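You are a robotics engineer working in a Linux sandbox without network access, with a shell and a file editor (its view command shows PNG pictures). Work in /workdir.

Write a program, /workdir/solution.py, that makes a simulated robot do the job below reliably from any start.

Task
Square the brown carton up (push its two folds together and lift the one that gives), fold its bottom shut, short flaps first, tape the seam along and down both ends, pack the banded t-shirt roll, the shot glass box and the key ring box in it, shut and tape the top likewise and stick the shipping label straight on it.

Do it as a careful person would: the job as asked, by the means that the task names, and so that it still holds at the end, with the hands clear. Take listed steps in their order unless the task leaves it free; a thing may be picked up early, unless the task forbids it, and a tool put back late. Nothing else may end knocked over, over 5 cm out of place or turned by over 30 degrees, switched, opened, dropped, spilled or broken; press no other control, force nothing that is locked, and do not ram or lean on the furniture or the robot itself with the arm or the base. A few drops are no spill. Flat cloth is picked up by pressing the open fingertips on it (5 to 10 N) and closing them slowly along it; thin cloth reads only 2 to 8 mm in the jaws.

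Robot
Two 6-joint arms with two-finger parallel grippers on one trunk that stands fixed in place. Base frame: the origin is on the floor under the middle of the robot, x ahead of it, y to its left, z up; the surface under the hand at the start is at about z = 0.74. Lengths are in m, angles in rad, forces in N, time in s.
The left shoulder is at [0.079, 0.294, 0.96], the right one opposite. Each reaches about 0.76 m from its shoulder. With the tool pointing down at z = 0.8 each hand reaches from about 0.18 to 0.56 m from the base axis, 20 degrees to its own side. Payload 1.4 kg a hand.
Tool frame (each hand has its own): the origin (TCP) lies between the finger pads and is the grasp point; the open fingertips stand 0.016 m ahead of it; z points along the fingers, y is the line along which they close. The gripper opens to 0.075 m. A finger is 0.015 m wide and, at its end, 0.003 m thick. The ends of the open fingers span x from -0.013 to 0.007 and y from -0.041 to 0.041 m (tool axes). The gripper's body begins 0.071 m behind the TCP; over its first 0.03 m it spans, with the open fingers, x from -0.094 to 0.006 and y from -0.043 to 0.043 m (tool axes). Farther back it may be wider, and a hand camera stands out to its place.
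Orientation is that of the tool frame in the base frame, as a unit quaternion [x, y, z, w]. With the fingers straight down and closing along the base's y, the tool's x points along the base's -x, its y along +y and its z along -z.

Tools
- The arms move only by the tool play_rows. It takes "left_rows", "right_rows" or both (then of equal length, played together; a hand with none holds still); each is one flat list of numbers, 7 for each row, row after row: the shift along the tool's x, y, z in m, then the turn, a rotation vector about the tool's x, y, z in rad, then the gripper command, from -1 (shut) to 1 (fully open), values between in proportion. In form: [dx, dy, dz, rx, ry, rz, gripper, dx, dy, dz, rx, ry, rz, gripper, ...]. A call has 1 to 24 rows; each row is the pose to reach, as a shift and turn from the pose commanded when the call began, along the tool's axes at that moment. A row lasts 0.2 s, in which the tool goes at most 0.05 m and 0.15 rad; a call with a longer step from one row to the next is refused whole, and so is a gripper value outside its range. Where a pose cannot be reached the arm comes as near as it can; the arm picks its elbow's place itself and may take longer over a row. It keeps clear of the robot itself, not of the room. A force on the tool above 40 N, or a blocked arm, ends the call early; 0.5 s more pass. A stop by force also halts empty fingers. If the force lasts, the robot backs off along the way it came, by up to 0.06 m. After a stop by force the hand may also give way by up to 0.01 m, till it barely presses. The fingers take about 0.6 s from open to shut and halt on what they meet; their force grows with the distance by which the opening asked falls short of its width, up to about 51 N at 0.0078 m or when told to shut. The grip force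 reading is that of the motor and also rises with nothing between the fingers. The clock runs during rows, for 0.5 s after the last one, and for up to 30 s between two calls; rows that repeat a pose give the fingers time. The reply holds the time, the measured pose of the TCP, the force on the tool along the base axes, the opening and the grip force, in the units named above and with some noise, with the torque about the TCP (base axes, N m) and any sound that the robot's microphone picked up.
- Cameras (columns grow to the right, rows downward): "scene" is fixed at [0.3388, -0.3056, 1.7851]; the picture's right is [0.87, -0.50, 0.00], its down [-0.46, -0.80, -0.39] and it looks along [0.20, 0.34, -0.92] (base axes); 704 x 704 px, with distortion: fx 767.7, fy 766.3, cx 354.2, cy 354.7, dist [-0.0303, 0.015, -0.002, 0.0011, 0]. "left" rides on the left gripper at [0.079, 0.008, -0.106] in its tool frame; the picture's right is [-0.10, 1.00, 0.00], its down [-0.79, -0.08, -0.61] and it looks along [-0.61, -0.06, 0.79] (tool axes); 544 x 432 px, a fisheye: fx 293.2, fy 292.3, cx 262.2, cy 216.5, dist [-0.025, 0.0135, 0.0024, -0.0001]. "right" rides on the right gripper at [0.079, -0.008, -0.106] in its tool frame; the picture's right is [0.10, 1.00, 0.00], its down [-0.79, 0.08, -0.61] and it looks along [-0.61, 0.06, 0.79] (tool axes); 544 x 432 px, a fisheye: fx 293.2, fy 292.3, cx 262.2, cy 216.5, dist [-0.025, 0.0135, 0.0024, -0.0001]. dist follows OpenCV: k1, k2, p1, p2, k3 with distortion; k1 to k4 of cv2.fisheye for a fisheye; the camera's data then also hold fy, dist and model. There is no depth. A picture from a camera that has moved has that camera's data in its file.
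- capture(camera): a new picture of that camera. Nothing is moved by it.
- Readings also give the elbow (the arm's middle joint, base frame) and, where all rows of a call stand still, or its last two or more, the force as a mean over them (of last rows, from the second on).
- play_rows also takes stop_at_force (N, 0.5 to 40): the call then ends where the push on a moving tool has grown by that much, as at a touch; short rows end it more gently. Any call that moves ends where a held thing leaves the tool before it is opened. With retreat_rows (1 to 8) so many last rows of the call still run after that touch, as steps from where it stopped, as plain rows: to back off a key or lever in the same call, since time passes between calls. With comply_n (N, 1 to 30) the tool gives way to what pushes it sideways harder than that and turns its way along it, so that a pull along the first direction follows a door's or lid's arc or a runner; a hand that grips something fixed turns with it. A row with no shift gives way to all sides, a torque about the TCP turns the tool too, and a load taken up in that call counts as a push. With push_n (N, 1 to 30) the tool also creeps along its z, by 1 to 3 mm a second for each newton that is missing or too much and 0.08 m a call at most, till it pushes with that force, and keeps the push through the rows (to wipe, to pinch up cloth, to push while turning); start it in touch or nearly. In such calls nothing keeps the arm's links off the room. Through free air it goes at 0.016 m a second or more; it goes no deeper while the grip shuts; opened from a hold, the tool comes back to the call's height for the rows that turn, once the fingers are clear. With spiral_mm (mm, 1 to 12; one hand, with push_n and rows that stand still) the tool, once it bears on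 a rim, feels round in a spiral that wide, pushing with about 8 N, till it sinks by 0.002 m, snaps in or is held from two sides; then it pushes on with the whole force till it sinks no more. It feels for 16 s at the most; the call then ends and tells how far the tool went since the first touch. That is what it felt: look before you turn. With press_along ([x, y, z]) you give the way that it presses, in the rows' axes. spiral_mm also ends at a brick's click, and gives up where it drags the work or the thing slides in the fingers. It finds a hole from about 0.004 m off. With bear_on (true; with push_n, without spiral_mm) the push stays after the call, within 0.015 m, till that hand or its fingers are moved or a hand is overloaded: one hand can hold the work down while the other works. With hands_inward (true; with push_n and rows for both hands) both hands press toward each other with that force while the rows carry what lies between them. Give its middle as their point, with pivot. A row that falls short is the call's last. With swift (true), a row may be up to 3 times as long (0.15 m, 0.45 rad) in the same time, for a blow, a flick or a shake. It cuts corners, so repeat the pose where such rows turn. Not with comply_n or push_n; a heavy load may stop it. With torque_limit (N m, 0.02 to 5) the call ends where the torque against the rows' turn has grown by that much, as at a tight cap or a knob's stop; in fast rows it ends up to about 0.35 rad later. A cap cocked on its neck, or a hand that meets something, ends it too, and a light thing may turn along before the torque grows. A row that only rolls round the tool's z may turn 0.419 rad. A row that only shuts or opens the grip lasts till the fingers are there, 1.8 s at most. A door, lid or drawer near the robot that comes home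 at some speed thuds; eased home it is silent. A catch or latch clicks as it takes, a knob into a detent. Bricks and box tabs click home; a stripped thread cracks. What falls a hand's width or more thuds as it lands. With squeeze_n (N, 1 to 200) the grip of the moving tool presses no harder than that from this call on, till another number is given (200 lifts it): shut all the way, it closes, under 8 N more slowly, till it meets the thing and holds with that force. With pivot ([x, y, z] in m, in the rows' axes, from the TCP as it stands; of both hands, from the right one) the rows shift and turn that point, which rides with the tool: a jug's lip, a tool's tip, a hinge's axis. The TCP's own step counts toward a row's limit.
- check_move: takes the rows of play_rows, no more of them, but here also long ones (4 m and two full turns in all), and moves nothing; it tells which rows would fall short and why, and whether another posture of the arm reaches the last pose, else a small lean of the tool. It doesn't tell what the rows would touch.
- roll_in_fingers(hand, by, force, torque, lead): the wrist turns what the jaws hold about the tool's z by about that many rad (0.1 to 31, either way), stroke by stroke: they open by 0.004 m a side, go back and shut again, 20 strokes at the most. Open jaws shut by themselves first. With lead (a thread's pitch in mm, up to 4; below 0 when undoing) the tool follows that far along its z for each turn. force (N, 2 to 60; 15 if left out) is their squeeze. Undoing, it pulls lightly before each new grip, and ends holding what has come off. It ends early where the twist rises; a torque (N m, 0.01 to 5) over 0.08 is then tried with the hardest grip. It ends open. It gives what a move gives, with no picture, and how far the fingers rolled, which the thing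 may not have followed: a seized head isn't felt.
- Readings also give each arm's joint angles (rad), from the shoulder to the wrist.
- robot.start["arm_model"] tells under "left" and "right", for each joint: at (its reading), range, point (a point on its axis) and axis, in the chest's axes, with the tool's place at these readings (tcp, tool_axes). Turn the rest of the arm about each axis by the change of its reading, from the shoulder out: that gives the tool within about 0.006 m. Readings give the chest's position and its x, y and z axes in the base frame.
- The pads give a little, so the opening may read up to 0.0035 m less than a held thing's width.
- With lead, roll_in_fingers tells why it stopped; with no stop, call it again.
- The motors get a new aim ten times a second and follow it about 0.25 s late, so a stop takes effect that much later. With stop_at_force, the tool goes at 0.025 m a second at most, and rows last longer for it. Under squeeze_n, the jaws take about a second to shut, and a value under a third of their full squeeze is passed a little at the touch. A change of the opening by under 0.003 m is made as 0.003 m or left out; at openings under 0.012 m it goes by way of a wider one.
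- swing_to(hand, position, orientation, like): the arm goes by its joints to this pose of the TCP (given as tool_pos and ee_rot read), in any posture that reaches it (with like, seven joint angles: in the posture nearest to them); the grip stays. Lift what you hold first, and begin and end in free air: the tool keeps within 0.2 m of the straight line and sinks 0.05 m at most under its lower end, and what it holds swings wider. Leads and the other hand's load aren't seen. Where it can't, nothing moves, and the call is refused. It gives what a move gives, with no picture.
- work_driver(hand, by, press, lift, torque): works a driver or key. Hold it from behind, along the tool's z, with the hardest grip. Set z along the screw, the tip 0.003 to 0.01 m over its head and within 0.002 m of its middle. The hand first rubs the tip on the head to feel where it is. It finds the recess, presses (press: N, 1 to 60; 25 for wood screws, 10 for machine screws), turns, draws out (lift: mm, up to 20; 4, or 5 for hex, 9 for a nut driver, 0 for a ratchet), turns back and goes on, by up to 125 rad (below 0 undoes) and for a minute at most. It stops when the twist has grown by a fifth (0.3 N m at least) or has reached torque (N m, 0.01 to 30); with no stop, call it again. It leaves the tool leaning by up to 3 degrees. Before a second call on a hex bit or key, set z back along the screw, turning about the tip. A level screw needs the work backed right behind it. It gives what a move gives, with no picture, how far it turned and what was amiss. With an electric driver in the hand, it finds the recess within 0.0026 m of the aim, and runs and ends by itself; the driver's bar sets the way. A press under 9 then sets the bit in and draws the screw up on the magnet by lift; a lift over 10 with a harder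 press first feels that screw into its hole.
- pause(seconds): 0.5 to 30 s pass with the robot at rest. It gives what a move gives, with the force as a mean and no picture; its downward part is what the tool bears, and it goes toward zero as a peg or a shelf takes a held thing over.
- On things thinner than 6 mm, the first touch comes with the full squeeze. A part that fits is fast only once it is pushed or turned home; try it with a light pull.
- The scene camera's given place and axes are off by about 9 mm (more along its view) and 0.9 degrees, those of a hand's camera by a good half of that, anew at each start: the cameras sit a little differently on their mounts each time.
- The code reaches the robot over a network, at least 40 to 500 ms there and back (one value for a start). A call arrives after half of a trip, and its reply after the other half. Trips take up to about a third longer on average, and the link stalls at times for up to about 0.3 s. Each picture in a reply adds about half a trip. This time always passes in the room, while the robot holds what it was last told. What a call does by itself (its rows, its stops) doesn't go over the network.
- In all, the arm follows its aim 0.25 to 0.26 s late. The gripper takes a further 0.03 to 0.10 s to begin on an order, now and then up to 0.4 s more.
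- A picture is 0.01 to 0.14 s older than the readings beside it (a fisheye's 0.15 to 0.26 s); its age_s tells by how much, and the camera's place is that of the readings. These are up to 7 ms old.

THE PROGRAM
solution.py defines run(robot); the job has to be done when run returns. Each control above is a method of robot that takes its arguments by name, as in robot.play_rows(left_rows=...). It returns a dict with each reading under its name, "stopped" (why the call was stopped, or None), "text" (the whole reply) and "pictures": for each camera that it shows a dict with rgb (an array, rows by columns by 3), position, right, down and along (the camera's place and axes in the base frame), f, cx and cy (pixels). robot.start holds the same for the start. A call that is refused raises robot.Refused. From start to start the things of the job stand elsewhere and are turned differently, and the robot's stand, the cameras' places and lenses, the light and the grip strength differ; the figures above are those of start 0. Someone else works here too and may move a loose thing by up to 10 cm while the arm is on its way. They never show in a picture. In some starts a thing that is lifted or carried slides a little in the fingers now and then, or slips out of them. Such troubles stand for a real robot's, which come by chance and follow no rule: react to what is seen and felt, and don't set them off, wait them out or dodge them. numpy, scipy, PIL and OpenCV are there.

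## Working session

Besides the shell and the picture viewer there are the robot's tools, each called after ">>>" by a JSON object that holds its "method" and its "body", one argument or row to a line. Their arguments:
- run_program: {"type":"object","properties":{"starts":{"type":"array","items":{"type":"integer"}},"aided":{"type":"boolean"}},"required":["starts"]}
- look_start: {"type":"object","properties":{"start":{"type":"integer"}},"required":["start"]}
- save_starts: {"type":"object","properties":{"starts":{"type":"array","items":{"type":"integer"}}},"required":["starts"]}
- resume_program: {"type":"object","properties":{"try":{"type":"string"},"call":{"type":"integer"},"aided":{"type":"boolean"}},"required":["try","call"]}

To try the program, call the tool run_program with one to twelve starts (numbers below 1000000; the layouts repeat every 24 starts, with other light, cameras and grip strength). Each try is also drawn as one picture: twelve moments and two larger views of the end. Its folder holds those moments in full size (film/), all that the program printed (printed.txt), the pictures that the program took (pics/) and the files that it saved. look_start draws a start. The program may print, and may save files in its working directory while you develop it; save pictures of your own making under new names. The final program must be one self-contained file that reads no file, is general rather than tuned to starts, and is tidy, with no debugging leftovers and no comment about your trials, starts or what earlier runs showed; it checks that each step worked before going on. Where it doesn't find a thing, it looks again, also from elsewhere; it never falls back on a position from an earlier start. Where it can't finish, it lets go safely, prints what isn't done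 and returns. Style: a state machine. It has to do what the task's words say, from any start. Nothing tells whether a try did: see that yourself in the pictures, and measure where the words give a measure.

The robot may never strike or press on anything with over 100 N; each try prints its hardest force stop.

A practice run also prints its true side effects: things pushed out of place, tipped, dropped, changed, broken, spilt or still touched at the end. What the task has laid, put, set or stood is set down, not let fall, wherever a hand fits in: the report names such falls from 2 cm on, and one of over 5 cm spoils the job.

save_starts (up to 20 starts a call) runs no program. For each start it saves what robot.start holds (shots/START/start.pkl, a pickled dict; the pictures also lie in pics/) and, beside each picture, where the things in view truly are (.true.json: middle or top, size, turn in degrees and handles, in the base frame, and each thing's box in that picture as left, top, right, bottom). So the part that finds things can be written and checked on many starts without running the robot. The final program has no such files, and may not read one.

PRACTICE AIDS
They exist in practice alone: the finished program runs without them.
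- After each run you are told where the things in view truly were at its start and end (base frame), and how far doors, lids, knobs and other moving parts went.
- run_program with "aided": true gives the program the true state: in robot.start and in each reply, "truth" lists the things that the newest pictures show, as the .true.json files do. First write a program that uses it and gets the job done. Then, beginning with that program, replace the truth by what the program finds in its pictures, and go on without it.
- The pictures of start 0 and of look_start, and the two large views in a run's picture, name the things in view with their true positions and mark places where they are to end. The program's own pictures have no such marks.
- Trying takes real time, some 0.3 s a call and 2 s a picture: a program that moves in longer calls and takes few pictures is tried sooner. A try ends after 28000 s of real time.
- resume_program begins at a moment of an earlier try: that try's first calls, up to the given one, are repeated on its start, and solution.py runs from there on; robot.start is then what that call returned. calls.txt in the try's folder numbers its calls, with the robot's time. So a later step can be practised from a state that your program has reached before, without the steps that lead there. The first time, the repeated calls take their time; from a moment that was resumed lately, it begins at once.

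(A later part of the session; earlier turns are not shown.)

View /workdir/tmp/a.png

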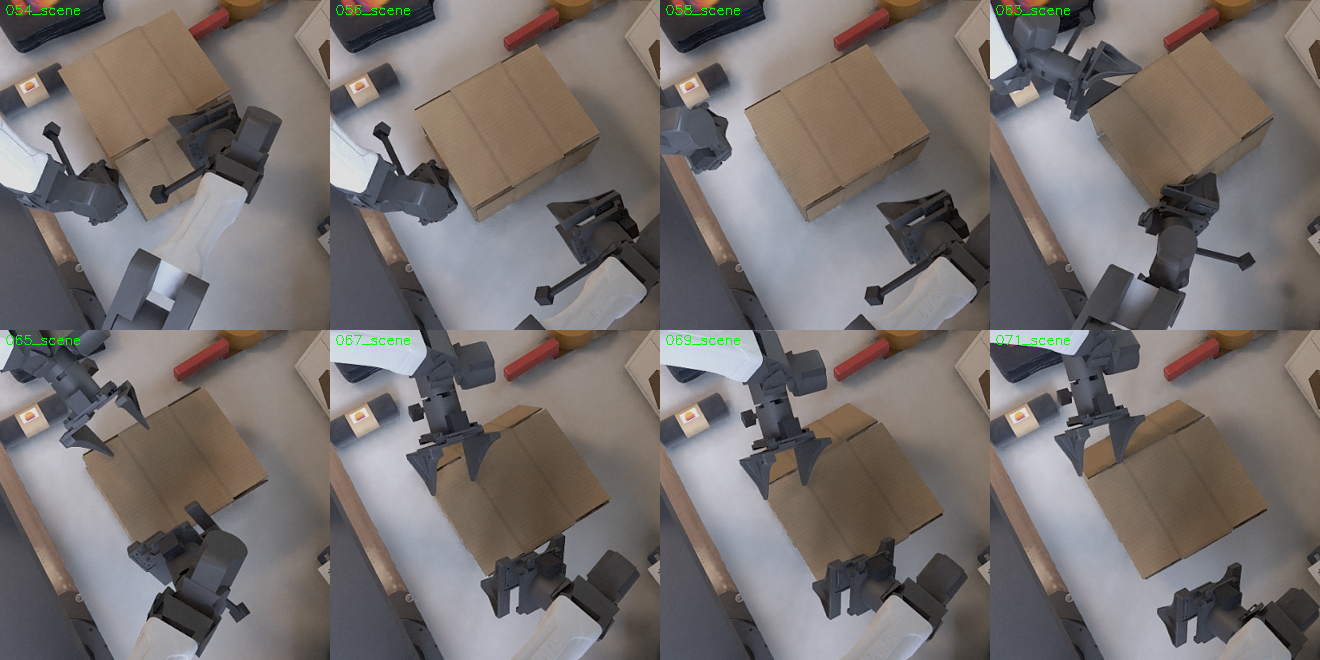

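```bash
cd /workdir; ls; ls dev; cat dev/kin.py dev/rig.py dev/dbg.py dev/mk.sh
```

```text
__pycache__
dev
pics
runs
shots
solution.py
start0
tmp
cam.py
crop.py
dbg.py
e1.py
e10.py
e11.py
e2.py
e3.py
e4.py
e5.py
e6.py
e7.py
e8.py
e9.py
kin.py
last
mk.sh
mont.py
off.py
rig.py
show
import numpy as np
from scipy.spatial.transform import Rotation as Rot

UP = np.array([0.0, 0.0, 1.0])


def unit(v):
    v = np.asarray(v, float)
    return v / np.linalg.norm(v)


def rot(axis, angle):
    return Rot.from_rotvec(unit(axis) * angle).as_matrix()


def pose(p, R=None):
    T = np.eye(4)
    T[:3, 3] = p
    if R is not None:
        T[:3, :3] = R
    return T


def axes_zx(z, x):
    """Rotation whose z is the given direction and whose x lies as near as can be to the second."""
    z = unit(z)
    x = unit(np.asarray(x, float) - np.dot(x, z) * z)
    return np.column_stack([x, np.cross(z, x), z])


def axes_zy(z, y):
    z = unit(z)
    y = unit(np.asarray(y, float) - np.dot(y, z) * z)
    return np.column_stack([np.cross(y, z), y, z])


def moved(T, shift):
    T = T.copy()
    T[:3, 3] += shift
    return T


def turned(T, axis, angle, about):
    R = rot(axis, angle)
    about = np.asarray(about, float)
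    return pose(about - R @ about, R) @ T


def inv(T):
    return pose(-T[:3, :3].T @ T[:3, 3], T[:3, :3].T)


def apply(T, pts):
    return np.asarray(pts, float) @ T[:3, :3].T + T[:3, 3]


def gap(A, B):
    """Distance and angle between two poses."""
    return np.linalg.norm(B[:3, 3] - A[:3, 3]), Rot.from_matrix(A[:3, :3].T @ B[:3, :3]).magnitude()


def blend(A, B, t):
    turn = Rot.from_matrix(A[:3, :3].T @ B[:3, :3]).as_rotvec()
    return pose(A[:3, 3] + t * (B[:3, 3] - A[:3, 3]), A[:3, :3] @ Rot.from_rotvec(t * turn).as_matrix())


SIDE = {"left": 1.0, "right": -1.0}
UPPER, FORE, FORE_BEND, WRIST = 0.264, float(np.hypot(0.245, 0.06)), float(np.arctan2(0.06, 0.245)), 0.074
WRIST_IN_TOOL = np.array([-0.044, 0.0, -0.1663])
LOW = np.array([-2.583, -1.536, 0.035, -1.536, 0.035, -2.059])
HIGH = np.array([3.019, 2.059, 3.054, 1.536, 3.107, 2.059])


def solve(hand, T):
    """Joint angles for a tool pose, the room left to the nearest limit (rad, below 0: out of reach), and the joints' places."""
    s = SIDE[hand]
    base = np.array([0.06, 0.3 * s, 0.96])
    wrist = T[:3, 3] + T[:3, :3] @ WRIST_IN_TOOL
    az = np.arctan2(wrist[1] - base[1], wrist[0] - base[0])
    out, side = np.array([np.cos(az), np.sin(az), 0.0]), np.array([-np.sin(az), np.cos(az), 0.0])
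    z = T[:3, 2]
    yaw = np.arcsin(np.clip(z @ side, -1, 1))
    pitch = np.arctan2(-z[2], z @ out)
    if pitch < -1.6:
        pitch += 2 * np.pi
    normal = np.sin(pitch) * out + np.cos(pitch) * UP
    shoulder = base + 0.02 * out
    knuckle = wrist - WRIST * (np.cos(pitch) * out - np.sin(pitch) * UP)
    r, h = (knuckle - shoulder) @ out, knuckle[2] - shoulder[2]
    far = np.hypot(r, h)
    bend = np.arccos(np.clip((far ** 2 - UPPER ** 2 - FORE ** 2) / (2 * UPPER * FORE), -1, 1))
    q2 = np.arctan2(r, h) - np.arctan2(FORE * np.sin(bend), UPPER + FORE * np.cos(bend))
    q3 = bend + FORE_BEND
    roll = np.arctan2(np.cross(-normal, T[:3, 0]) @ z, -normal @ T[:3, 0])
    q = np.array([-s * az, q2, q3, pitch - q2 - q3 + np.pi / 2, np.pi / 2 + s * yaw, -s * roll])
    room = min((q - LOW).min(), (HIGH - q).min(), 12.0 * (UPPER + FORE - far))
    elbow = shoulder + UPPER * (np.sin(q2) * out + np.cos(q2) * UP)
    return q, room, (shoulder, elbow, knuckle, wrist)
HANDS = ("left", "right")


class Rig:
    """The two arms, moved by absolute tool poses."""

    def __init__(self, robot):
        self.robot = robot
        self.last = robot.start
        self.cmd = {h: self.at(h) for h in HANDS}
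        self.grip = {h: float(np.clip(self.last[h + "_finger_gap"] / 0.0375 - 1, -1, 1)) for h in HANDS}

    def at(self, hand):
        return pose(self.last[hand + "_tool_pos"], Rot.from_quat(self.last[hand + "_ee_rot"]).as_matrix())

    def force(self, hand):
        return np.array(self.last[hand + "_force"])

    def opening(self, hand):
        return self.last[hand + "_finger_gap"]

    def rows(self, paths, grips=None, **options):
        """Plays equally long lists of poses; returns why it was stopped, or None."""
        grips = grips or {}
        n = len(next(iter(paths.values())))
        parts = -(-n // 24)
        size = -(-n // parts)
        for first in range(0, n, size):
            args = {}
            for h, path in paths.items():
                back, flat = inv(self.cmd[h]), []
                for k in range(first, min(n, first + size)):
                    D = back @ path[k]
                    self.grip[h] = float(grips[h][k]) if h in grips else self.grip[h]
                    flat += [*D[:3, 3], *Rot.from_matrix(D[:3, :3]).as_rotvec(), self.grip[h]]
                    self.cmd[h] = path[k]
                args[h + "_rows"] = [round(float(v), 6) for v in flat]
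            self.last = self.robot.play_rows(**args, **options)
            why = self.last["stopped"] or ("out of reach" if "out of reach" in self.last["text"] else None)
            if why:
                for h in paths:
                    self.cmd[h] = self.at(h)
                return why
        return None

    def go(self, step=0.04, turn=0.14, hold=0, jaws=None, **kw):
        """Moves the named hands through their lists of poses together, at most `step` m and `turn` rad a row."""
        ways = {h: kw.pop(h) for h in HANDS if kw.get(h) is not None}
        kw = {k: v for k, v in kw.items() if k not in HANDS}
        ways = {h: [w] if isinstance(w, np.ndarray) else list(w) for h, w in ways.items()}
        for h, width in (jaws or {}).items():
            self.grip[h] = float(np.clip(width / 0.0375 - 1, -1, 1))
            ways.setdefault(h, [self.cmd[h]])
        legs = max(len(w) for w in ways.values())
        ways = {h: [self.cmd[h]] + w + [w[-1]] * (legs - len(w)) for h, w in ways.items()}
        paths = {h: [] for h in ways}
        for k in range(legs):
            gaps = [gap(w[k], w[k + 1]) for w in ways.values()]
            n = max(1, int(np.ceil(max(max(d / step, a / turn) for d, a in gaps) - 1e-6)))
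            for h, w in ways.items():
                paths[h] += [blend(w[k], w[k + 1], (i + 1) / n) for i in range(n)]
        return self.rows({h: p + [p[-1]] * hold for h, p in paths.items()}, **kw)

    def swing(self, hand, T):
        q = solve(hand, T)[0]
        self.last = self.robot.swing_to(hand=hand, position=[float(v) for v in T[:3, 3]],
                                        orientation=[float(v) for v in Rot.from_matrix(T[:3, :3]).as_quat()],
                                        like=[float(v) for v in np.insert(q, 2, 0.0)])
        self.cmd[hand] = self.at(hand) if self.last["stopped"] else T
        return self.last["stopped"]

    def picture(self, camera):
        reply = self.robot.capture(camera=camera)
        self.seen = reply
        return reply["pictures"][camera]
import json, time
np.set_printoptions(precision=4, suppress=True, linewidth=200)
_log = open("log.txt", "a")
def log(*a):
    print(*a, file=_log, flush=True)
def truth(r):
    return {t["name"].replace("brown carton ", ""): t for t in r.get("truth", [])}
def st(g, tag=""):
    for h in HANDS:
        A = g.at(h); C = g.cmd[h]
        log(tag, h[0], "at", A[:3, 3], "err", np.round((A[:3, 3] - C[:3, 3]) * 1000, 1), "ang", np.round(np.degrees(Rot.from_matrix(A[:3, :3] @ C[:3, :3].T).as_rotvec()), 1), "F", g.force(h), "gap", g.opening(h), "stop", (g.last["stopped"] or "")[:90])
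def look_pose(hand, eye, target, upv=(0, 0, 1)):
    """tool pose so that the hand camera is at eye and looks at target"""
    s = SIDE[hand]
    al = unit([-0.6088, -0.0606 * s, 0.791]); ri = unit(np.array([-0.1 * s, 0.995, 0.0])); ri = unit(ri - (ri @ al) * al)
    C = pose([0.079, 0.008 * s, -0.106], np.column_stack([ri, np.cross(al, ri), al]))
    z = unit(np.array(target, float) - eye)
    W = pose(eye, axes_zy(z, np.array(upv, float)))
    return W @ inv(C)
def view(g, hand, target, dist, d, xhint=(0, 0, -1), off=20):
    """put the hand camera at dist from target, looking along d, target in the free upper part of the picture"""
    d = unit(d)
    R = axes_zx(d, xhint)
    R = R @ rot([0, 1, 0], np.radians(off))
    eye = np.array(target) - dist * d
    return pose(eye - R @ [0.079, 0.008 * SIDE[hand], -0.106], R)
def tr(g, tag="", cam="scene"):
    g.picture(cam)
    T = truth(g.seen)
    s = " ".join("%s=%.0f" % (n.replace(" flap", "").replace("bottom", "B").replace("top", "T").replace(" ", ""), t["now"]) for n, t in sorted(T.items()) if "now" in t)
    c = T.get("brown carton"); i = T.get("inside")
    log(tag, "t=%.0f" % g.last["time"], s, "| front", c and (c["centre"], c["yaw"], c["tilt"]), "| in", i and (i["top"], i["yaw"]))
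    return T
def tip(p, R):
    return pose(np.array(p) - R @ [0, 0, 0.016], R)
def settle(g, n=2, **tg):
    for _ in range(n):
        g.go(**{h: moved(g.cmd[h], np.clip(T[:3, 3] - g.at(h)[:3, 3], -0.01, 0.01) * 0.8) for h, T in tg.items()})
def wall_angle(T):
    for n in ("left wall", "right wall"):
        if n in T: return T[n]["now"]
    if "back wall" in T: return 180 - T["back wall"]["now"]
    return -1
def s1(g, tag=""):
    log(tag, " | ".join("%s %s e%s F%s" % (h[0], np.round(g.at(h)[:3, 3], 3), np.round((g.at(h)[:3, 3] - g.cmd[h][:3, 3]) * 1000).astype(int), np.round(g.force(h)).astype(int)) for h in HANDS), (g.last["stopped"] or "")[:80])
_rows = Rig.rows
def _rows_dbg(self, paths, grips=None, **o):
    for h, p in paths.items():
        r = [solve(h, T)[1] for T in p]
        if min(r) < 0.02: log("!!REACH", h, round(min(r), 2), solve(h, p[int(np.argmin(r))])[0], p[int(np.argmin(r))][:3, 3])
    out = _rows(self, paths, grips, **o)
    for l in self.last["text"].split("\n"):
        if not l.startswith(("time", "left_", "right_", "chest", "left joints", "right joints")): log("   >>", l[:260])
    return out
Rig.rows = _rows_dbg
import pickle, base64, os
RESUME = None
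class Counted:
    def __init__(self, robot, n=0):
        self._r = robot; self.n = n; self.start = robot.start; self.Refused = robot.Refused
    def __getattr__(self, k):
        f = getattr(self._r, k)
        def call(**kw):
            self.n += 1
            return f(**kw)
        return call
def ck(g, name, obj=None):
    last = {k: v for k, v in g.last.items() if k not in ("pictures", "truth")}
    pickle.dump(dict(n=g.robot.n, cmd=g.cmd, grip=g.grip, last=last, obj=obj), open("ck_%s.pkl" % name, "wb"))
def dev_rig(robot):
    g = Rig.__new__(Rig)
    if RESUME:
        d = pickle.loads(base64.b64decode(RESUME))
        g.robot = Counted(robot, d["n"]); g.cmd, g.grip, g.last, g.obj = d["cmd"], d["grip"], d["last"], d["obj"]
    else:
        g.__init__(Counted(robot)); g.obj = None
    return g
def variant():
    for k in range(100):
        try:
            os.close(os.open("/workdir/tmp/var_%d" % k, os.O_CREAT | os.O_EXCL)); return k
        except FileExistsError: pass
        except Exception as e:
            log("no variant", e); return 0
KPTS = {"left wall": (0.1067, 0, 0), "right wall": (-0.1067, 0, 0), "back wall": (0, 0.0767, 0), "brown carton": (0, -0.0767, 0)}
for _n, _p in list(KPTS.items()):
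    for _e, _s in (("top", 1), ("bottom", -1)):
        KPTS["%s %s flap" % (_n.split()[0].replace("brown", "front"), _e)] = (_p[0], _p[1], _s * (0.047 if _p[0] else 0.051))
def ktruth(T):
    a, b = zip(*[(KPTS[n], t["pivot"] if "flap" in n else t["centre"]) for n, t in T.items() if n in KPTS])
    a, b = np.array(a), np.array(b)
    R = Rot.align_vectors(b - b.mean(0), a - a.mean(0))[0].as_matrix()
    return pose(b.mean(0) - R @ a.mean(0), R)
def kp(g, tag="", cam="scene"):
    g.picture(cam); T = truth(g.seen)
    s = " ".join("%s=%.0f" % (n.replace(" flap", "").replace("bottom", "B").replace("top", "T").replace(" ", ""), t["now"]) for n, t in sorted(T.items()) if "now" in t and abs(t["now"]) > 1.5)
    try: K = ktruth(T)
    except Exception as e: log(tag, "no K", s); return None
    log(tag, "#%d t=%.0f" % (g.robot.n, g.last["time"]), s, "| c", np.round(K[:3, 3], 3), "x", np.round(K[:3, 0], 2), "z", np.round(K[:3, 2], 2))
    return K
#!/bin/bash
rm -f /workdir/tmp/var_*; cd /workdir/dev; cat kin.py cam.py rig.py dbg.py "$@" > ../solution.py
if [ -n "$RES" ]; then python3 - <<P
import glob,pickle,base64
r,n="$RES".split(":"); f=glob.glob('/workdir/runs/%03d_*/ck_%s.pkl'%(int(r),n))[0]
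b=open(f,'rb').read(); open('/workdir/solution.py','a').write('\nRESUME = %r\n'%base64.b64encode(b).decode())
import re,pickletools
ops=[a for o,a,p in pickletools.genops(b)]; i=ops.index('n'); print('resume try',f.split('/')[-2],'call',[a for a in ops[i:] if isinstance(a,int)][0])
P
fi
python3 -m py_compile ../solution.py
```

```bash
cd /workdir; cat dev/e11.py; cat dev/e9.py; cat dev/cam.py dev/off.py; cat dev/last dev/show
```

```text
def finger(p, R, gap):
    y = np.sign(-R[2, 1]) * gap / 2
    return pose(np.array(p) - R @ [0, y, 0.016], R)
def clamp(F, p, out, gam=33):
    """both hands at the short walls of frame F (y to the left wall), pitch p"""
    p, gam = np.radians(p), np.radians(gam); d = np.array([np.cos(p), 0, -np.sin(p)]); r = {}
    for h in HANDS:
        n = np.array([0, -SIDE[h], 0]); R = axes_zx(n * np.cos(gam) + d * np.sin(gam), d)
        r[h] = F @ pose(-n * (0.1085 + out) - R @ [0.007, 0, 0.016], R)
    return r
def both(seq): return {h: [s[h] for s in seq] for h in HANDS}
def level(K):
    return pose(K[:3, 3], rot(UP, np.arctan2(K[1, 0], K[0, 0]) - np.pi / 2))
def run(robot):
    g = dev_rig(robot); C = g.obj
    W = 0.05; RR = axes_zx([0.0, 1.4, -1], [-1, 0, 0])
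    def arc(a, r, z=0.0):
        a = np.radians(a)
        return C @ finger([0.0, -r * np.cos(a) - 0.002 * np.sin(a), 0.001 + z + r * np.sin(a)], RR, W)
    g.go(right=[arc(a, 0.128) for a in range(25, 144, 4)], hold=5); s1(g); tr(g, "135")
    g.go(right=[arc(a, 0.132) for a in range(135, 44, -5)]); tr(g, "   back")
    g.go(left=[moved(g.at("left"), [-0.01, 0, 0.02]), moved(g.at("left"), [-0.04, 0.1, 0.1])]); K = kp(g, "free"); ck(g, "sq", K)
    F = level(K); p0 = 28
    pre = clamp(moved(F, [0, 0, 0.05]), p0, 0.08)
    g.go(left=moved(g.at("left"), [0.03, 0.1, 0.03]), jaws={"left": 0.075, "right": 0.075})
    g.go(**both([pre, clamp(F, p0, 0.03)])); g.go(**clamp(F, p0, -0.02), step=0.01); s1(g, "clamped"); kp(g)
    E = pose([0.35, 0.03, 0.865]); seq = []
    for t in np.linspace(0, 1, 9):
        M = blend(F, E, t); M[2, 3] = max(M[2, 3] + 0.012, 0.905 - 0.06 * max(0, 1 - 4 * t) ** 2 - 0.02 * max(0, 4 * t - 3) ** 2); seq.append(clamp(M, p0 + 90 * t, -0.02))
    g.go(**both(seq[:5]), turn=0.08); s1(g, "mid"); kp(g); g.go(**both(seq[5:]), turn=0.08); s1(g, "end"); kp(g)
    g.go(**clamp(moved(E, [0, 0, -0.005]), p0 + 90, -0.02), step=0.01); s1(g, "down"); kp(g)
    g.go(**clamp(E, p0 + 90, 0.03), step=0.012); K = kp(g, "stands"); ck(g, "up", K)
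def flat_pose(g, tag=""):
    """frame on the table: origin under the front/right crease's middle, x toward the top end, y toward the left fold"""
    t = tr(g, tag)["inside"]; a = np.radians(t["yaw"] + 90); R = rot(UP, a)
    return pose(np.array([t["top"][0], t["top"][1], 0.74]) + R @ [0.044, -0.105, 0], R)
def finger(p, R, gap):
    y = np.sign(-R[2, 1]) * gap / 2
    return pose(np.array(p) - R @ [0, y, 0.016], R)
def park(g, hand, t, spot, yaw):
    best = None
    for flip in (0, np.pi):
        for lean in (0, 0.3, -0.3, 0.6, -0.6):
            H = pose([0, 0, -0.002], rot(UP, flip) @ rot([0, 1, 0], lean) @ axes_zx([0, 0, -1], [-1, 0, 0]))
            A = pose([*t["centre"][:2], max(t["centre"][2], 0.763)], rot(UP, np.radians(t["yaw"]))) @ H
            for f2 in (0, np.pi):
                B = pose([*spot, A[2, 3] + 0.002], rot(UP, yaw + f2)) @ H
                r = min(0.4, *(solve(hand, moved(T, [0, 0, dz]))[1] for T in (A, B, blend(A, B, 0.5)) for dz in (0, 0.08))) - 0.2 * abs(lean) - 0.02 * gap(A, B)[1]
                if best is None or r > best[0]: best = (r, A, B)
    r, A, B = best; up = [0, 0, 0.08]
    g.go(**{hand: [moved(A, [0, 0, 0.14]), moved(A, up), A]}, jaws={hand: 0.075})
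    g.go(jaws={hand: 0}, hold=5, squeeze_n=15); log("held", g.opening(hand))
    g.go(**{hand: [moved(A, up), moved(B, up), B]}); g.go(jaws={hand: 0.075}, hold=3, squeeze_n=200); g.go(**{hand: moved(B, [0, 0, 0.14])})
def prepare(g):
    T = truth(g.last)
    park(g, "right", T["key ring box"], [0.25, -0.42], 0); park(g, "right", T["shot glass box"], [0.25, -0.34], 0); park(g, "left", T["banded t-shirt roll"], [0.27, 0.385], 0)
    C = flat_pose(g); D = pose([0.41, 0.01, 0.74])
    RL = axes_zx([0.1, -0.2, -1], [-1, 0, 0]); RR = axes_zx([0.1, 0.3, -1], [-1, 0, 0])
    def hands(C, h): return dict(left=C @ tip([0, 0.16, h], RL), right=C @ tip([0, -0.08, h], RR))
    g.go(**hands(C, 0.1), jaws={"left": 0, "right": 0}); g.go(**hands(C, 0.025)); g.go(**hands(C, 0.0), step=0.008); s1(g, "press")
    g.go(**hands(D, 0.0), step=0.01); s1(g, "drag")
    g.go(left=moved(g.at("left"), [0, 0, 0.004]), right=moved(g.at("right"), [0, 0, 0.004])); g.go(**hands(D, 0.08))
    C = flat_pose(g); log(C[:3, 3]); ck(g, "std", C)
    return C
def run(robot):
    g = dev_rig(robot)
    C = g.obj if RESUME else prepare(g)
    W = 0.05
    RL = axes_zx([0.42, 0, -1], [0, 1, 0]); RR = axes_zx([0.0, 1.4, -1], [-1, 0, 0])
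    L = C @ tip([-0.125 - 0.015, 0.125, 0.0], RL); R = C @ finger([-0.01, -0.15 - 0.02, 0.002], RR, W)
    g.go(left=[moved(L, [0, 0, 0.06]), moved(L, [0, 0, 0.02])], right=[moved(R, [0, 0, 0.08]), moved(R, [0, 0, 0.02])], jaws={"right": W})
    g.go(left=moved(L, [0, 0, -0.010]), right=R, step=0.01); s1(g, "table")
    L[2, 3] = g.at("left")[2, 3] + 0.006
    g.go(left=moved(L, [0, 0, 0.004])); s1(g, "hover"); g.go(left=moved(L, [0.023, 0, 0]), step=0.005); s1(g, "slid")
    g.go(left=moved(L, [0.023, 0, -0.03]), step=0.005); s1(g, "pin")
    C = flat_pose(g)
    def arc(a, r, z=0.0):
        a = np.radians(a)
        return C @ finger([-0.01, -r * np.cos(a) - 0.002 * np.sin(a), 0.001 + z + r * np.sin(a)], RR, W)
    g.go(right=arc(0, 0.138), step=0.005); s1(g, "under"); ck(g, "a", C)
    g.go(right=[arc(a, 0.138 - 0.0004 * a) for a in range(2, 21, 2)]); s1(g); tr(g, "20")
    g.go(right=[arc(a, 0.13) for a in range(22, 66, 3)]); s1(g); tr(g, "65")
    g.go(right=[arc(a, 0.13) for a in range(60, 19, -5)]); s1(g); C = flat_pose(g, "20"); ck(g, "b", C)
    RF = axes_zx([0, -0.55, -1], [0, -1, 0.])
    F = C @ tip([0, 0.21 + 0.025, 0.01], RF)
    g.go(left=[moved(g.at("left"), [-0.01, 0, 0.03]), moved(g.at("left"), [-0.04, 0.04, 0.08])]); log("fold", solve("left", F)[:2])
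    C = flat_pose(g, "free")
    F = C @ tip([0, 0.21 + 0.025, 0.01], axes_zx([0, -0.5, -1], [-1, 0, 0.]))
    g.go(left=[moved(F, [-0.1, 0.03, 0.1]), moved(F, [0, 0.02, 0.06]), moved(F, [0, 0, -0.008])]); g.go(left=moved(F, [0, -0.022, -0.008]), step=0.01); s1(g, "stop"); ck(g, "c", C)
    g.go(right=[arc(a, 0.125) for a in range(25, 116, 5)]); s1(g); tr(g, "115"); ck(g, "d", C)
    g.go(left=[moved(F, [0, 0.04, 0.02]), moved(F, [-0.1, 0.12, 0.12])]); tr(g, "left off")
    g.go(right=[arc(a, 0.125, -0.01) for a in range(120, 161, 5)]); s1(g); tr(g, "160")
    g.go(right=[arc(a, 0.13) for a in range(155, 59, -5)]); s1(g); tr(g, "back")
import cv2


class Cam:
    """A picture with its camera's place and lens."""

    def __init__(self, pic):
        self.rgb = np.ascontiguousarray(pic["rgb"]).astype(np.uint8) if "rgb" in pic else None
        U, _, Vt = np.linalg.svd(np.column_stack([pic["right"], pic["down"], pic["along"]]).astype(float))
        self.T = pose(pic["position"], U @ Vt)
        self.f = np.array([pic["f"], pic.get("fy", pic["f"])], float)
        self.c = np.array([pic["cx"], pic["cy"]], float)
        self.k = np.array(list(pic.get("dist", [])) + [0.0] * 5, float)[:5]
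        self.fisheye = pic.get("model") == "fisheye"

    def project(self, pts):
        p = (np.asarray(pts, float) - self.T[:3, 3]) @ self.T[:3, :3]
        k = self.k
        if self.fisheye:
            r = np.maximum(np.hypot(p[..., 0], p[..., 1]), 1e-9)
            t = np.arctan2(r, p[..., 2])
            t2 = t * t
            d = p[..., :2] * (t * (1 + t2 * (k[0] + t2 * (k[1] + t2 * (k[2] + t2 * k[3])))) / r)[..., None]
        else:
            depth = np.maximum(p[..., 2], 1e-3)
            x, y = np.clip(p[..., 0] / depth, -1.5, 1.5), np.clip(p[..., 1] / depth, -1.5, 1.5)
            r2 = x * x + y * y
            radial = 1 + r2 * (k[0] + r2 * (k[1] + r2 * k[4]))
            d = np.stack([x * radial + 2 * k[2] * x * y + k[3] * (r2 + 2 * x * x),
                          y * radial + k[2] * (r2 + 2 * y * y) + 2 * k[3] * x * y], -1)
        return d * self.f + self.c

    def rays(self, px):
        px = np.asarray(px, float)
        K = np.array([[self.f[0], 0, self.c[0]], [0, self.f[1], self.c[1]], [0, 0, 1]])
        flat = px.reshape(-1, 1, 2)
        n = cv2.fisheye.undistortPoints(flat, K, self.k[:4]) if self.fisheye else cv2.undistortPoints(flat, K, self.k)
        d = np.column_stack([n.reshape(-1, 2), np.ones(len(flat))]) @ self.T[:3, :3].T
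        return (d / np.linalg.norm(d, axis=1, keepdims=True)).reshape(px.shape[:-1] + (3,))

    def on_level(self, px, z):
        d = self.rays(px)
        return self.T[:3, 3] + d * ((z - self.T[2, 3]) / d[..., 2])[..., None]

    def sample(self, pts, image=None):
        uv = self.project(pts).astype(np.float32)
        return cv2.remap(self.rgb if image is None else image, uv[..., 0], uv[..., 1], cv2.INTER_LINEAR)
import sys,json,pickle,os
for _f in ('kin','cam'): exec(open(f'/workdir/dev/{_f}.py').read())
np.set_printoptions(precision=4, suppress=True, linewidth=200)
def loadcam(p):
    p=p.replace('.png',''); d=json.load(open(p+'.json')); d['rgb']=cv2.imread(p+'.png')[...,::-1]; return Cam(d)
def save(n,im,g=1): cv2.imwrite(f'/workdir/tmp/{n}.png',(255*(im[...,::-1]/255.)**g).astype(np.uint8))
def ortho(c,x0,x1,y0,y1,z,res):
    X,Y=np.meshgrid(np.arange(x1,x0,-res),np.arange(y1,y0,-res),indexing='ij')
    return c.sample(np.stack([X,Y,np.full_like(X,z)],-1))
#!/bin/bash
ls -d /workdir/runs/*/ | sort -V | tail -n ${1:-1} | head -1
#!/bin/bash
R=$(/workdir/dev/last $1); echo $R; cut -c1-300 $R/log.txt | sed 's/[a-z]*[BT]=-\?0 //g'; tail -5 $R/printed.txt; tail -1 $R/calls.txt
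```

View /workdir/start0/pics/000_scene.png

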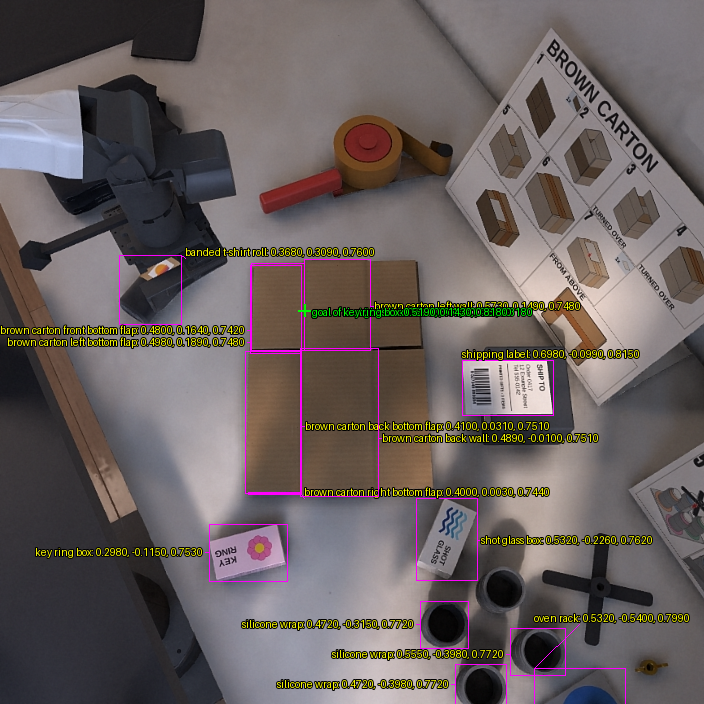

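```bash
cd /workdir; ls runs | tail -8; dev/show; cat dev/e6.py | head -40; python3 - <<'E'
import json
d=json.load(open('/workdir/shots/0/pics/000_scene.true.json')) if __import__('os').path.exists('/workdir/shots/0/pics/000_scene.true.json') else None
import glob; print(glob.glob('/workdir/shots/0/*')+glob.glob('/workdir/shots/0/*/*'))
print(json.dumps(d)[:5000])
E
```

```text
019_start38
019_start62
020_start14
021_start14
022_start14
023_start14
024_start14
025_start14
/workdir/runs/025_start14/
 l [0.334 0.157 0.748] e[21  0 23] F[-4  2 14] | r [0.461 0.123 0.864] e[ 3 -7 12] F[-3 -6  3] 
135 t=90 backwall=45 leftwall=135 rightwall=135 | front ([0.463, 0.141, 0.742], -89.0, 0) | in ([0.418, 0.14, 0.818], -89.0)
   back t=96 backwall=96 leftwall=84 rightwall=84 | front ([0.463, 0.141, 0.742], -89.0, 0) | in ([0.418, 0.14, 0.818], -89.0)
free #43 t=98 backwall=96 leftwall=84 rightwall=84 | c [0.463 0.133 0.818] x [-0.02  1.    0.03] z [ 1.    0.02 -0.  ]
!!REACH left -0.45 [-0.4875  0.4256  2.256   0.2553  0.2642 -2.5104] [0.4459 0.3306 0.8752]
   >> left hand out of reach, approached as far as the arm can: row 12 (row 12: joint 6 at its end (1 is at the shoulder); short by 0.004 m and 0.052 rad)
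clamped l [0.463 0.251 0.834] e[15 21  9] F[-3  7  5] | r [0.466 0.011 0.819] e[ 14 -24  -6] F[-2 -6  0] 
 #47 t=108 backwall=94 leftwall=86 rightB=2 rightwall=86 | c [0.494 0.134 0.819] x [-0.13  0.99  0.02] z [0.99 0.13 0.  ]
mid l [0.403 0.182 0.919] e[1 3 0] F[-4 -1  0] | r [ 0.402 -0.017  0.917] e[-2  0 -2] F[3 2 1] 
 #49 t=112 backwall=108 leftwall=72 rightwall=72 | c [0.448 0.127 0.815] x [-0.03  1.    0.09] z [ 1.    0.03 -0.  ]
end l [0.361 0.128 0.902] e[4 0 4] F[-3 -1  0] | r [ 0.355 -0.067  0.9  ] e[-2  1  2] F[-5  1  0] 
 #51 t=116 backwall=125 leftwall=55 rightwall=55 | c [0.449 0.106 0.804] x [-0.02  0.98  0.18] z [ 1.    0.02 -0.02]
down l [0.362 0.128 0.88 ] e[5 0 7] F[0 0 3] | r [ 0.356 -0.067  0.877] e[-1  1  4] F[ 0 -1  2] 
 #53 t=118 backwall=138 leftwall=42 rightwall=42 | c [0.449 0.1   0.792] x [0.   0.97 0.24] z [ 1.    0.   -0.04]
stands #55 t=121 backwall=135 leftwall=45 rightwall=45 | c [0.448 0.116 0.794] x [0.01 0.95 0.3 ] z [ 1.    0.   -0.04]
55 121.0 s capture
ROLLER = np.array([0.234, -0.033, 0.0])
b = np.radians(40)
HG = pose([0.04, 0, -0.004], axes_zx([np.sin(b), 0, -np.cos(b)], [-1, 0, 0]))
def gun(p, psi, a):
    t = np.array([np.cos(np.radians(psi)), np.sin(np.radians(psi)), 0])
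    a = np.radians(a); xg = -t * np.cos(a) - UP * np.sin(a); yg = -t * np.sin(a) + UP * np.cos(a)
    R = np.column_stack([xg, yg, np.cross(xg, yg)]); return pose(np.array(p) - R @ ROLLER, R) @ HG
def show(g, tag):
    T = g.at("left") @ inv(HG)
    log(tag, "roller", apply(T, ROLLER), "a %.0f" % np.degrees(np.arcsin(-T[2, 0])), "zg", T[:3, 2]); s1(g)
    g.picture("scene"); TT = truth(g.seen)
    t = TT.get("red tape gun"); log("    pic", g.robot.n, t and (t["centre"], t["yaw"], t["tilt"], t["foot_top_z"]), [t for t in g.seen["truth"] if "tape" in t["name"] and "gun" not in t["name"]], TT.get("inside", {}).get("top"))
def run(robot):
    g = dev_rig(robot)
    A, B = np.array([0.44, 0.112, 0]), np.array([0.56, 0.112, 0])
    g.go(left=gun(A + [0, 0, 0.80], 0, 115))
    g.go(left=gun(A + [0, 0, 0.73], 0, 115), step=0.015); show(g, "down")
    g.go(left=gun(A + [0.02, 0, 0.72], 0, 128), step=0.015, turn=0.04); show(g, "tail")
    g.go(left=gun(B + [0, 0, 0.72], 0, 125), step=0.01); show(g, "drag")
    g.go(left=gun(B + [-0.03, 0, 0.70], 0, 85), step=0.01, turn=0.05); show(g, "up")
    g.go(left=gun(A + [-0.03, 0, 0.70], 0, 85), step=0.01); show(g, "back")
    g.go(left=gun(A + [0.0, 0, 0.84], 0, 95), step=0.01); show(g, "lift")
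['/workdir/shots/0/start.pkl', '/workdir/shots/0/pics', '/workdir/shots/0/pics/000_scene.png', '/workdir/shots/0/pics/000_left.json', '/workdir/shots/0/pics/000_left.png', '/workdir/shots/0/pics/000_scene.json', '/workdir/shots/0/pics/000_scene.true.json', '/workdir/shots/0/pics/000_right.true.json', '/workdir/shots/0/pics/000_right.png', '/workdir/shots/0/pics/000_left.true.json', '/workdir/shots/0/pics/000_right.json']
{"time_s": 0.0, "things": [{"name": "banded t-shirt roll", "centre": [0.368, 0.309, 0.76], "size": [0.15, 0.054, 0.04], "yaw": 27.0, "tilt": 0, "foot_top_z": [0.74, 0.78], "box": [119, 255, 181, 324]}, {"name": "brown carton inside", "top": [0.519, 0.143, 0.818], "size": [0.198, 0.138], "yaw": -118.0}, {"name": "shot glass box", "centre": [0.532, -0.226, 0.762], "size": [0.088, 0.045, 0.045], "yaw": -144.0, "tilt": 0, "foot_top_z": [0.74, 0.785], "box": [416, 498, 477, 580]}, {"name": "key ring box", "centre": [0.298, -0.115, 0.753], "size": [0.09, 0.05, 0.026], "yaw": 166.0, "tilt": 0, "foot_top_z": [0.74, 0.766], "box": [209, 524, 287, 581]}, {"name": "shipping label", "centre": [0.698, -0.099, 0.815], "size": [0.076, 0.114, 0.0], "yaw": -119.0, "tilt": 0, "foot_top_z": [0.814, 0.816], "box": [462, 360, 553, 415]}, {"name": "brown carton front bottom flap", "centre": [0.48, 0.164, 0.742], "handles": [[0.47, 0.208, 0.742]], "moves": "turns", "axis": [0.47, 0.89, 0.0], "pivot": [0.514, 0.146, 0.742], "now": 0.0, "shut_open": [90.0, 0.0], "box": [250, 265, 301, 353]}, {"name": "brown carton left bottom flap", "centre": [0.498, 0.189, 0.748], "handles": [[0.46, 0.181, 0.749]], "moves": "turns", "axis": [-0.47, -0.88, 0.03], "pivot": [0.531, 0.171, 0.748], "now": 0.0, "shut_open": [90.0, 0.0], "box": [251, 263, 304, 350]}, {"name": "silicone wrap", "centre":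 [0.472, -0.398, 0.772], "size": [0.052, 0.051, 0.064], "yaw": -90.0, "tilt": 0, "foot_top_z": [0.74, 0.804], "box": [455, 664, 506, 710]}, {"name": "brown carton back bottom flap", "centre": [0.41, 0.031, 0.751], "handles": [[0.368, 0.015, 0.751]], "moves": "turns", "axis": [-0.47, -0.89, 0.0], "pivot": [0.444, 0.013, 0.751], "now": 0.0, "shut_open": [90.0, 0.0], "box": [245, 351, 301, 493]}, {"name": "silicone wrap", "centre": [0.472, -0.315, 0.772], "size": [0.052, 0.051, 0.064], "yaw": -90.0, "tilt": 0, "foot_top_z": [0.74, 0.804], "box": [420, 601, 468, 648]}, {"name": "brown carton right bottom flap", "centre": [0.4, 0.003, 0.744], "handles": [[0.385, 0.038, 0.744]], "moves": "turns", "axis": [0.47, 0.88, -0.03], "pivot": [0.434, -0.015, 0.744], "now": -0.0, "shut_open": [90.0, 0.0], "box": [248, 492, 300, 494]}, {"name": "brown carton left wall", "centre": [0.573, 0.149, 0.748], "moves": "turns", "axis": [-0.89, 0.47, 0.0], "pivot": [0.538, 0.083, 0.749], "now": 2.0, "shut_open": [90.0, 0.0], "box": [304, 259, 370, 350]}, {"name": "brown carton back wall", "centre": [0.489, -0.01, 0.751], "moves": "turns", "axis": [-0.89, 0.47, 0.0], "pivot": [0.44, -0.103, 0.749], "now": 178.0, "shut_open": [90.0, 0.0], "box": [300, 348, 378, 496]}, {"name": "silicone wrap", "centre": [0.555, -0.398, 0.772], "size": [0.052, 0.051, 0.064], "yaw": -90.0, "tilt": 0, "foot_top_z": [0.74, 0.804], "box": [510, 628, 565, 675]}, {"name": "oven rack", "centre": [0.532, -0.54, 0.799], "size": [0.17, 0.17, 0.118], "yaw": -90.0, "tilt": 0, "foot_top_z": [0.74, 0.858], "box": [534, 668, 625, 710]}, {"name": "white shot glass", "centre": [0.467, -0.676, 0.78], "size": [0.038, 0.038, 0.08], "yaw": -90.0, "tilt": 0, "foot_top_z": [0.74, 0.82]}]}
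```

```bash
cd /workdir; python3 - <<'E'
import cv2,numpy as np
im=cv2.imread('shots/0/pics/000_scene.png')
src=np.float32([[553,28],[760,255],[600,405],[445,187]])
dst=np.float32([[0,0],[1100,0],[1100,700],[0,700]])
M=cv2.getPerspectiveTransform(src,dst)
cv2.imwrite('tmp/a.png',cv2.warpPerspective(im,M,(1100,700),flags=cv2.INTER_CUBIC))
E
ls tmp | head -80
```

```text
a.png
m0.png
m1.png
m2.png
m3.png
map.py
mont.py
s1.py
sheet.png
tab.py
tab2.py
v.py
```

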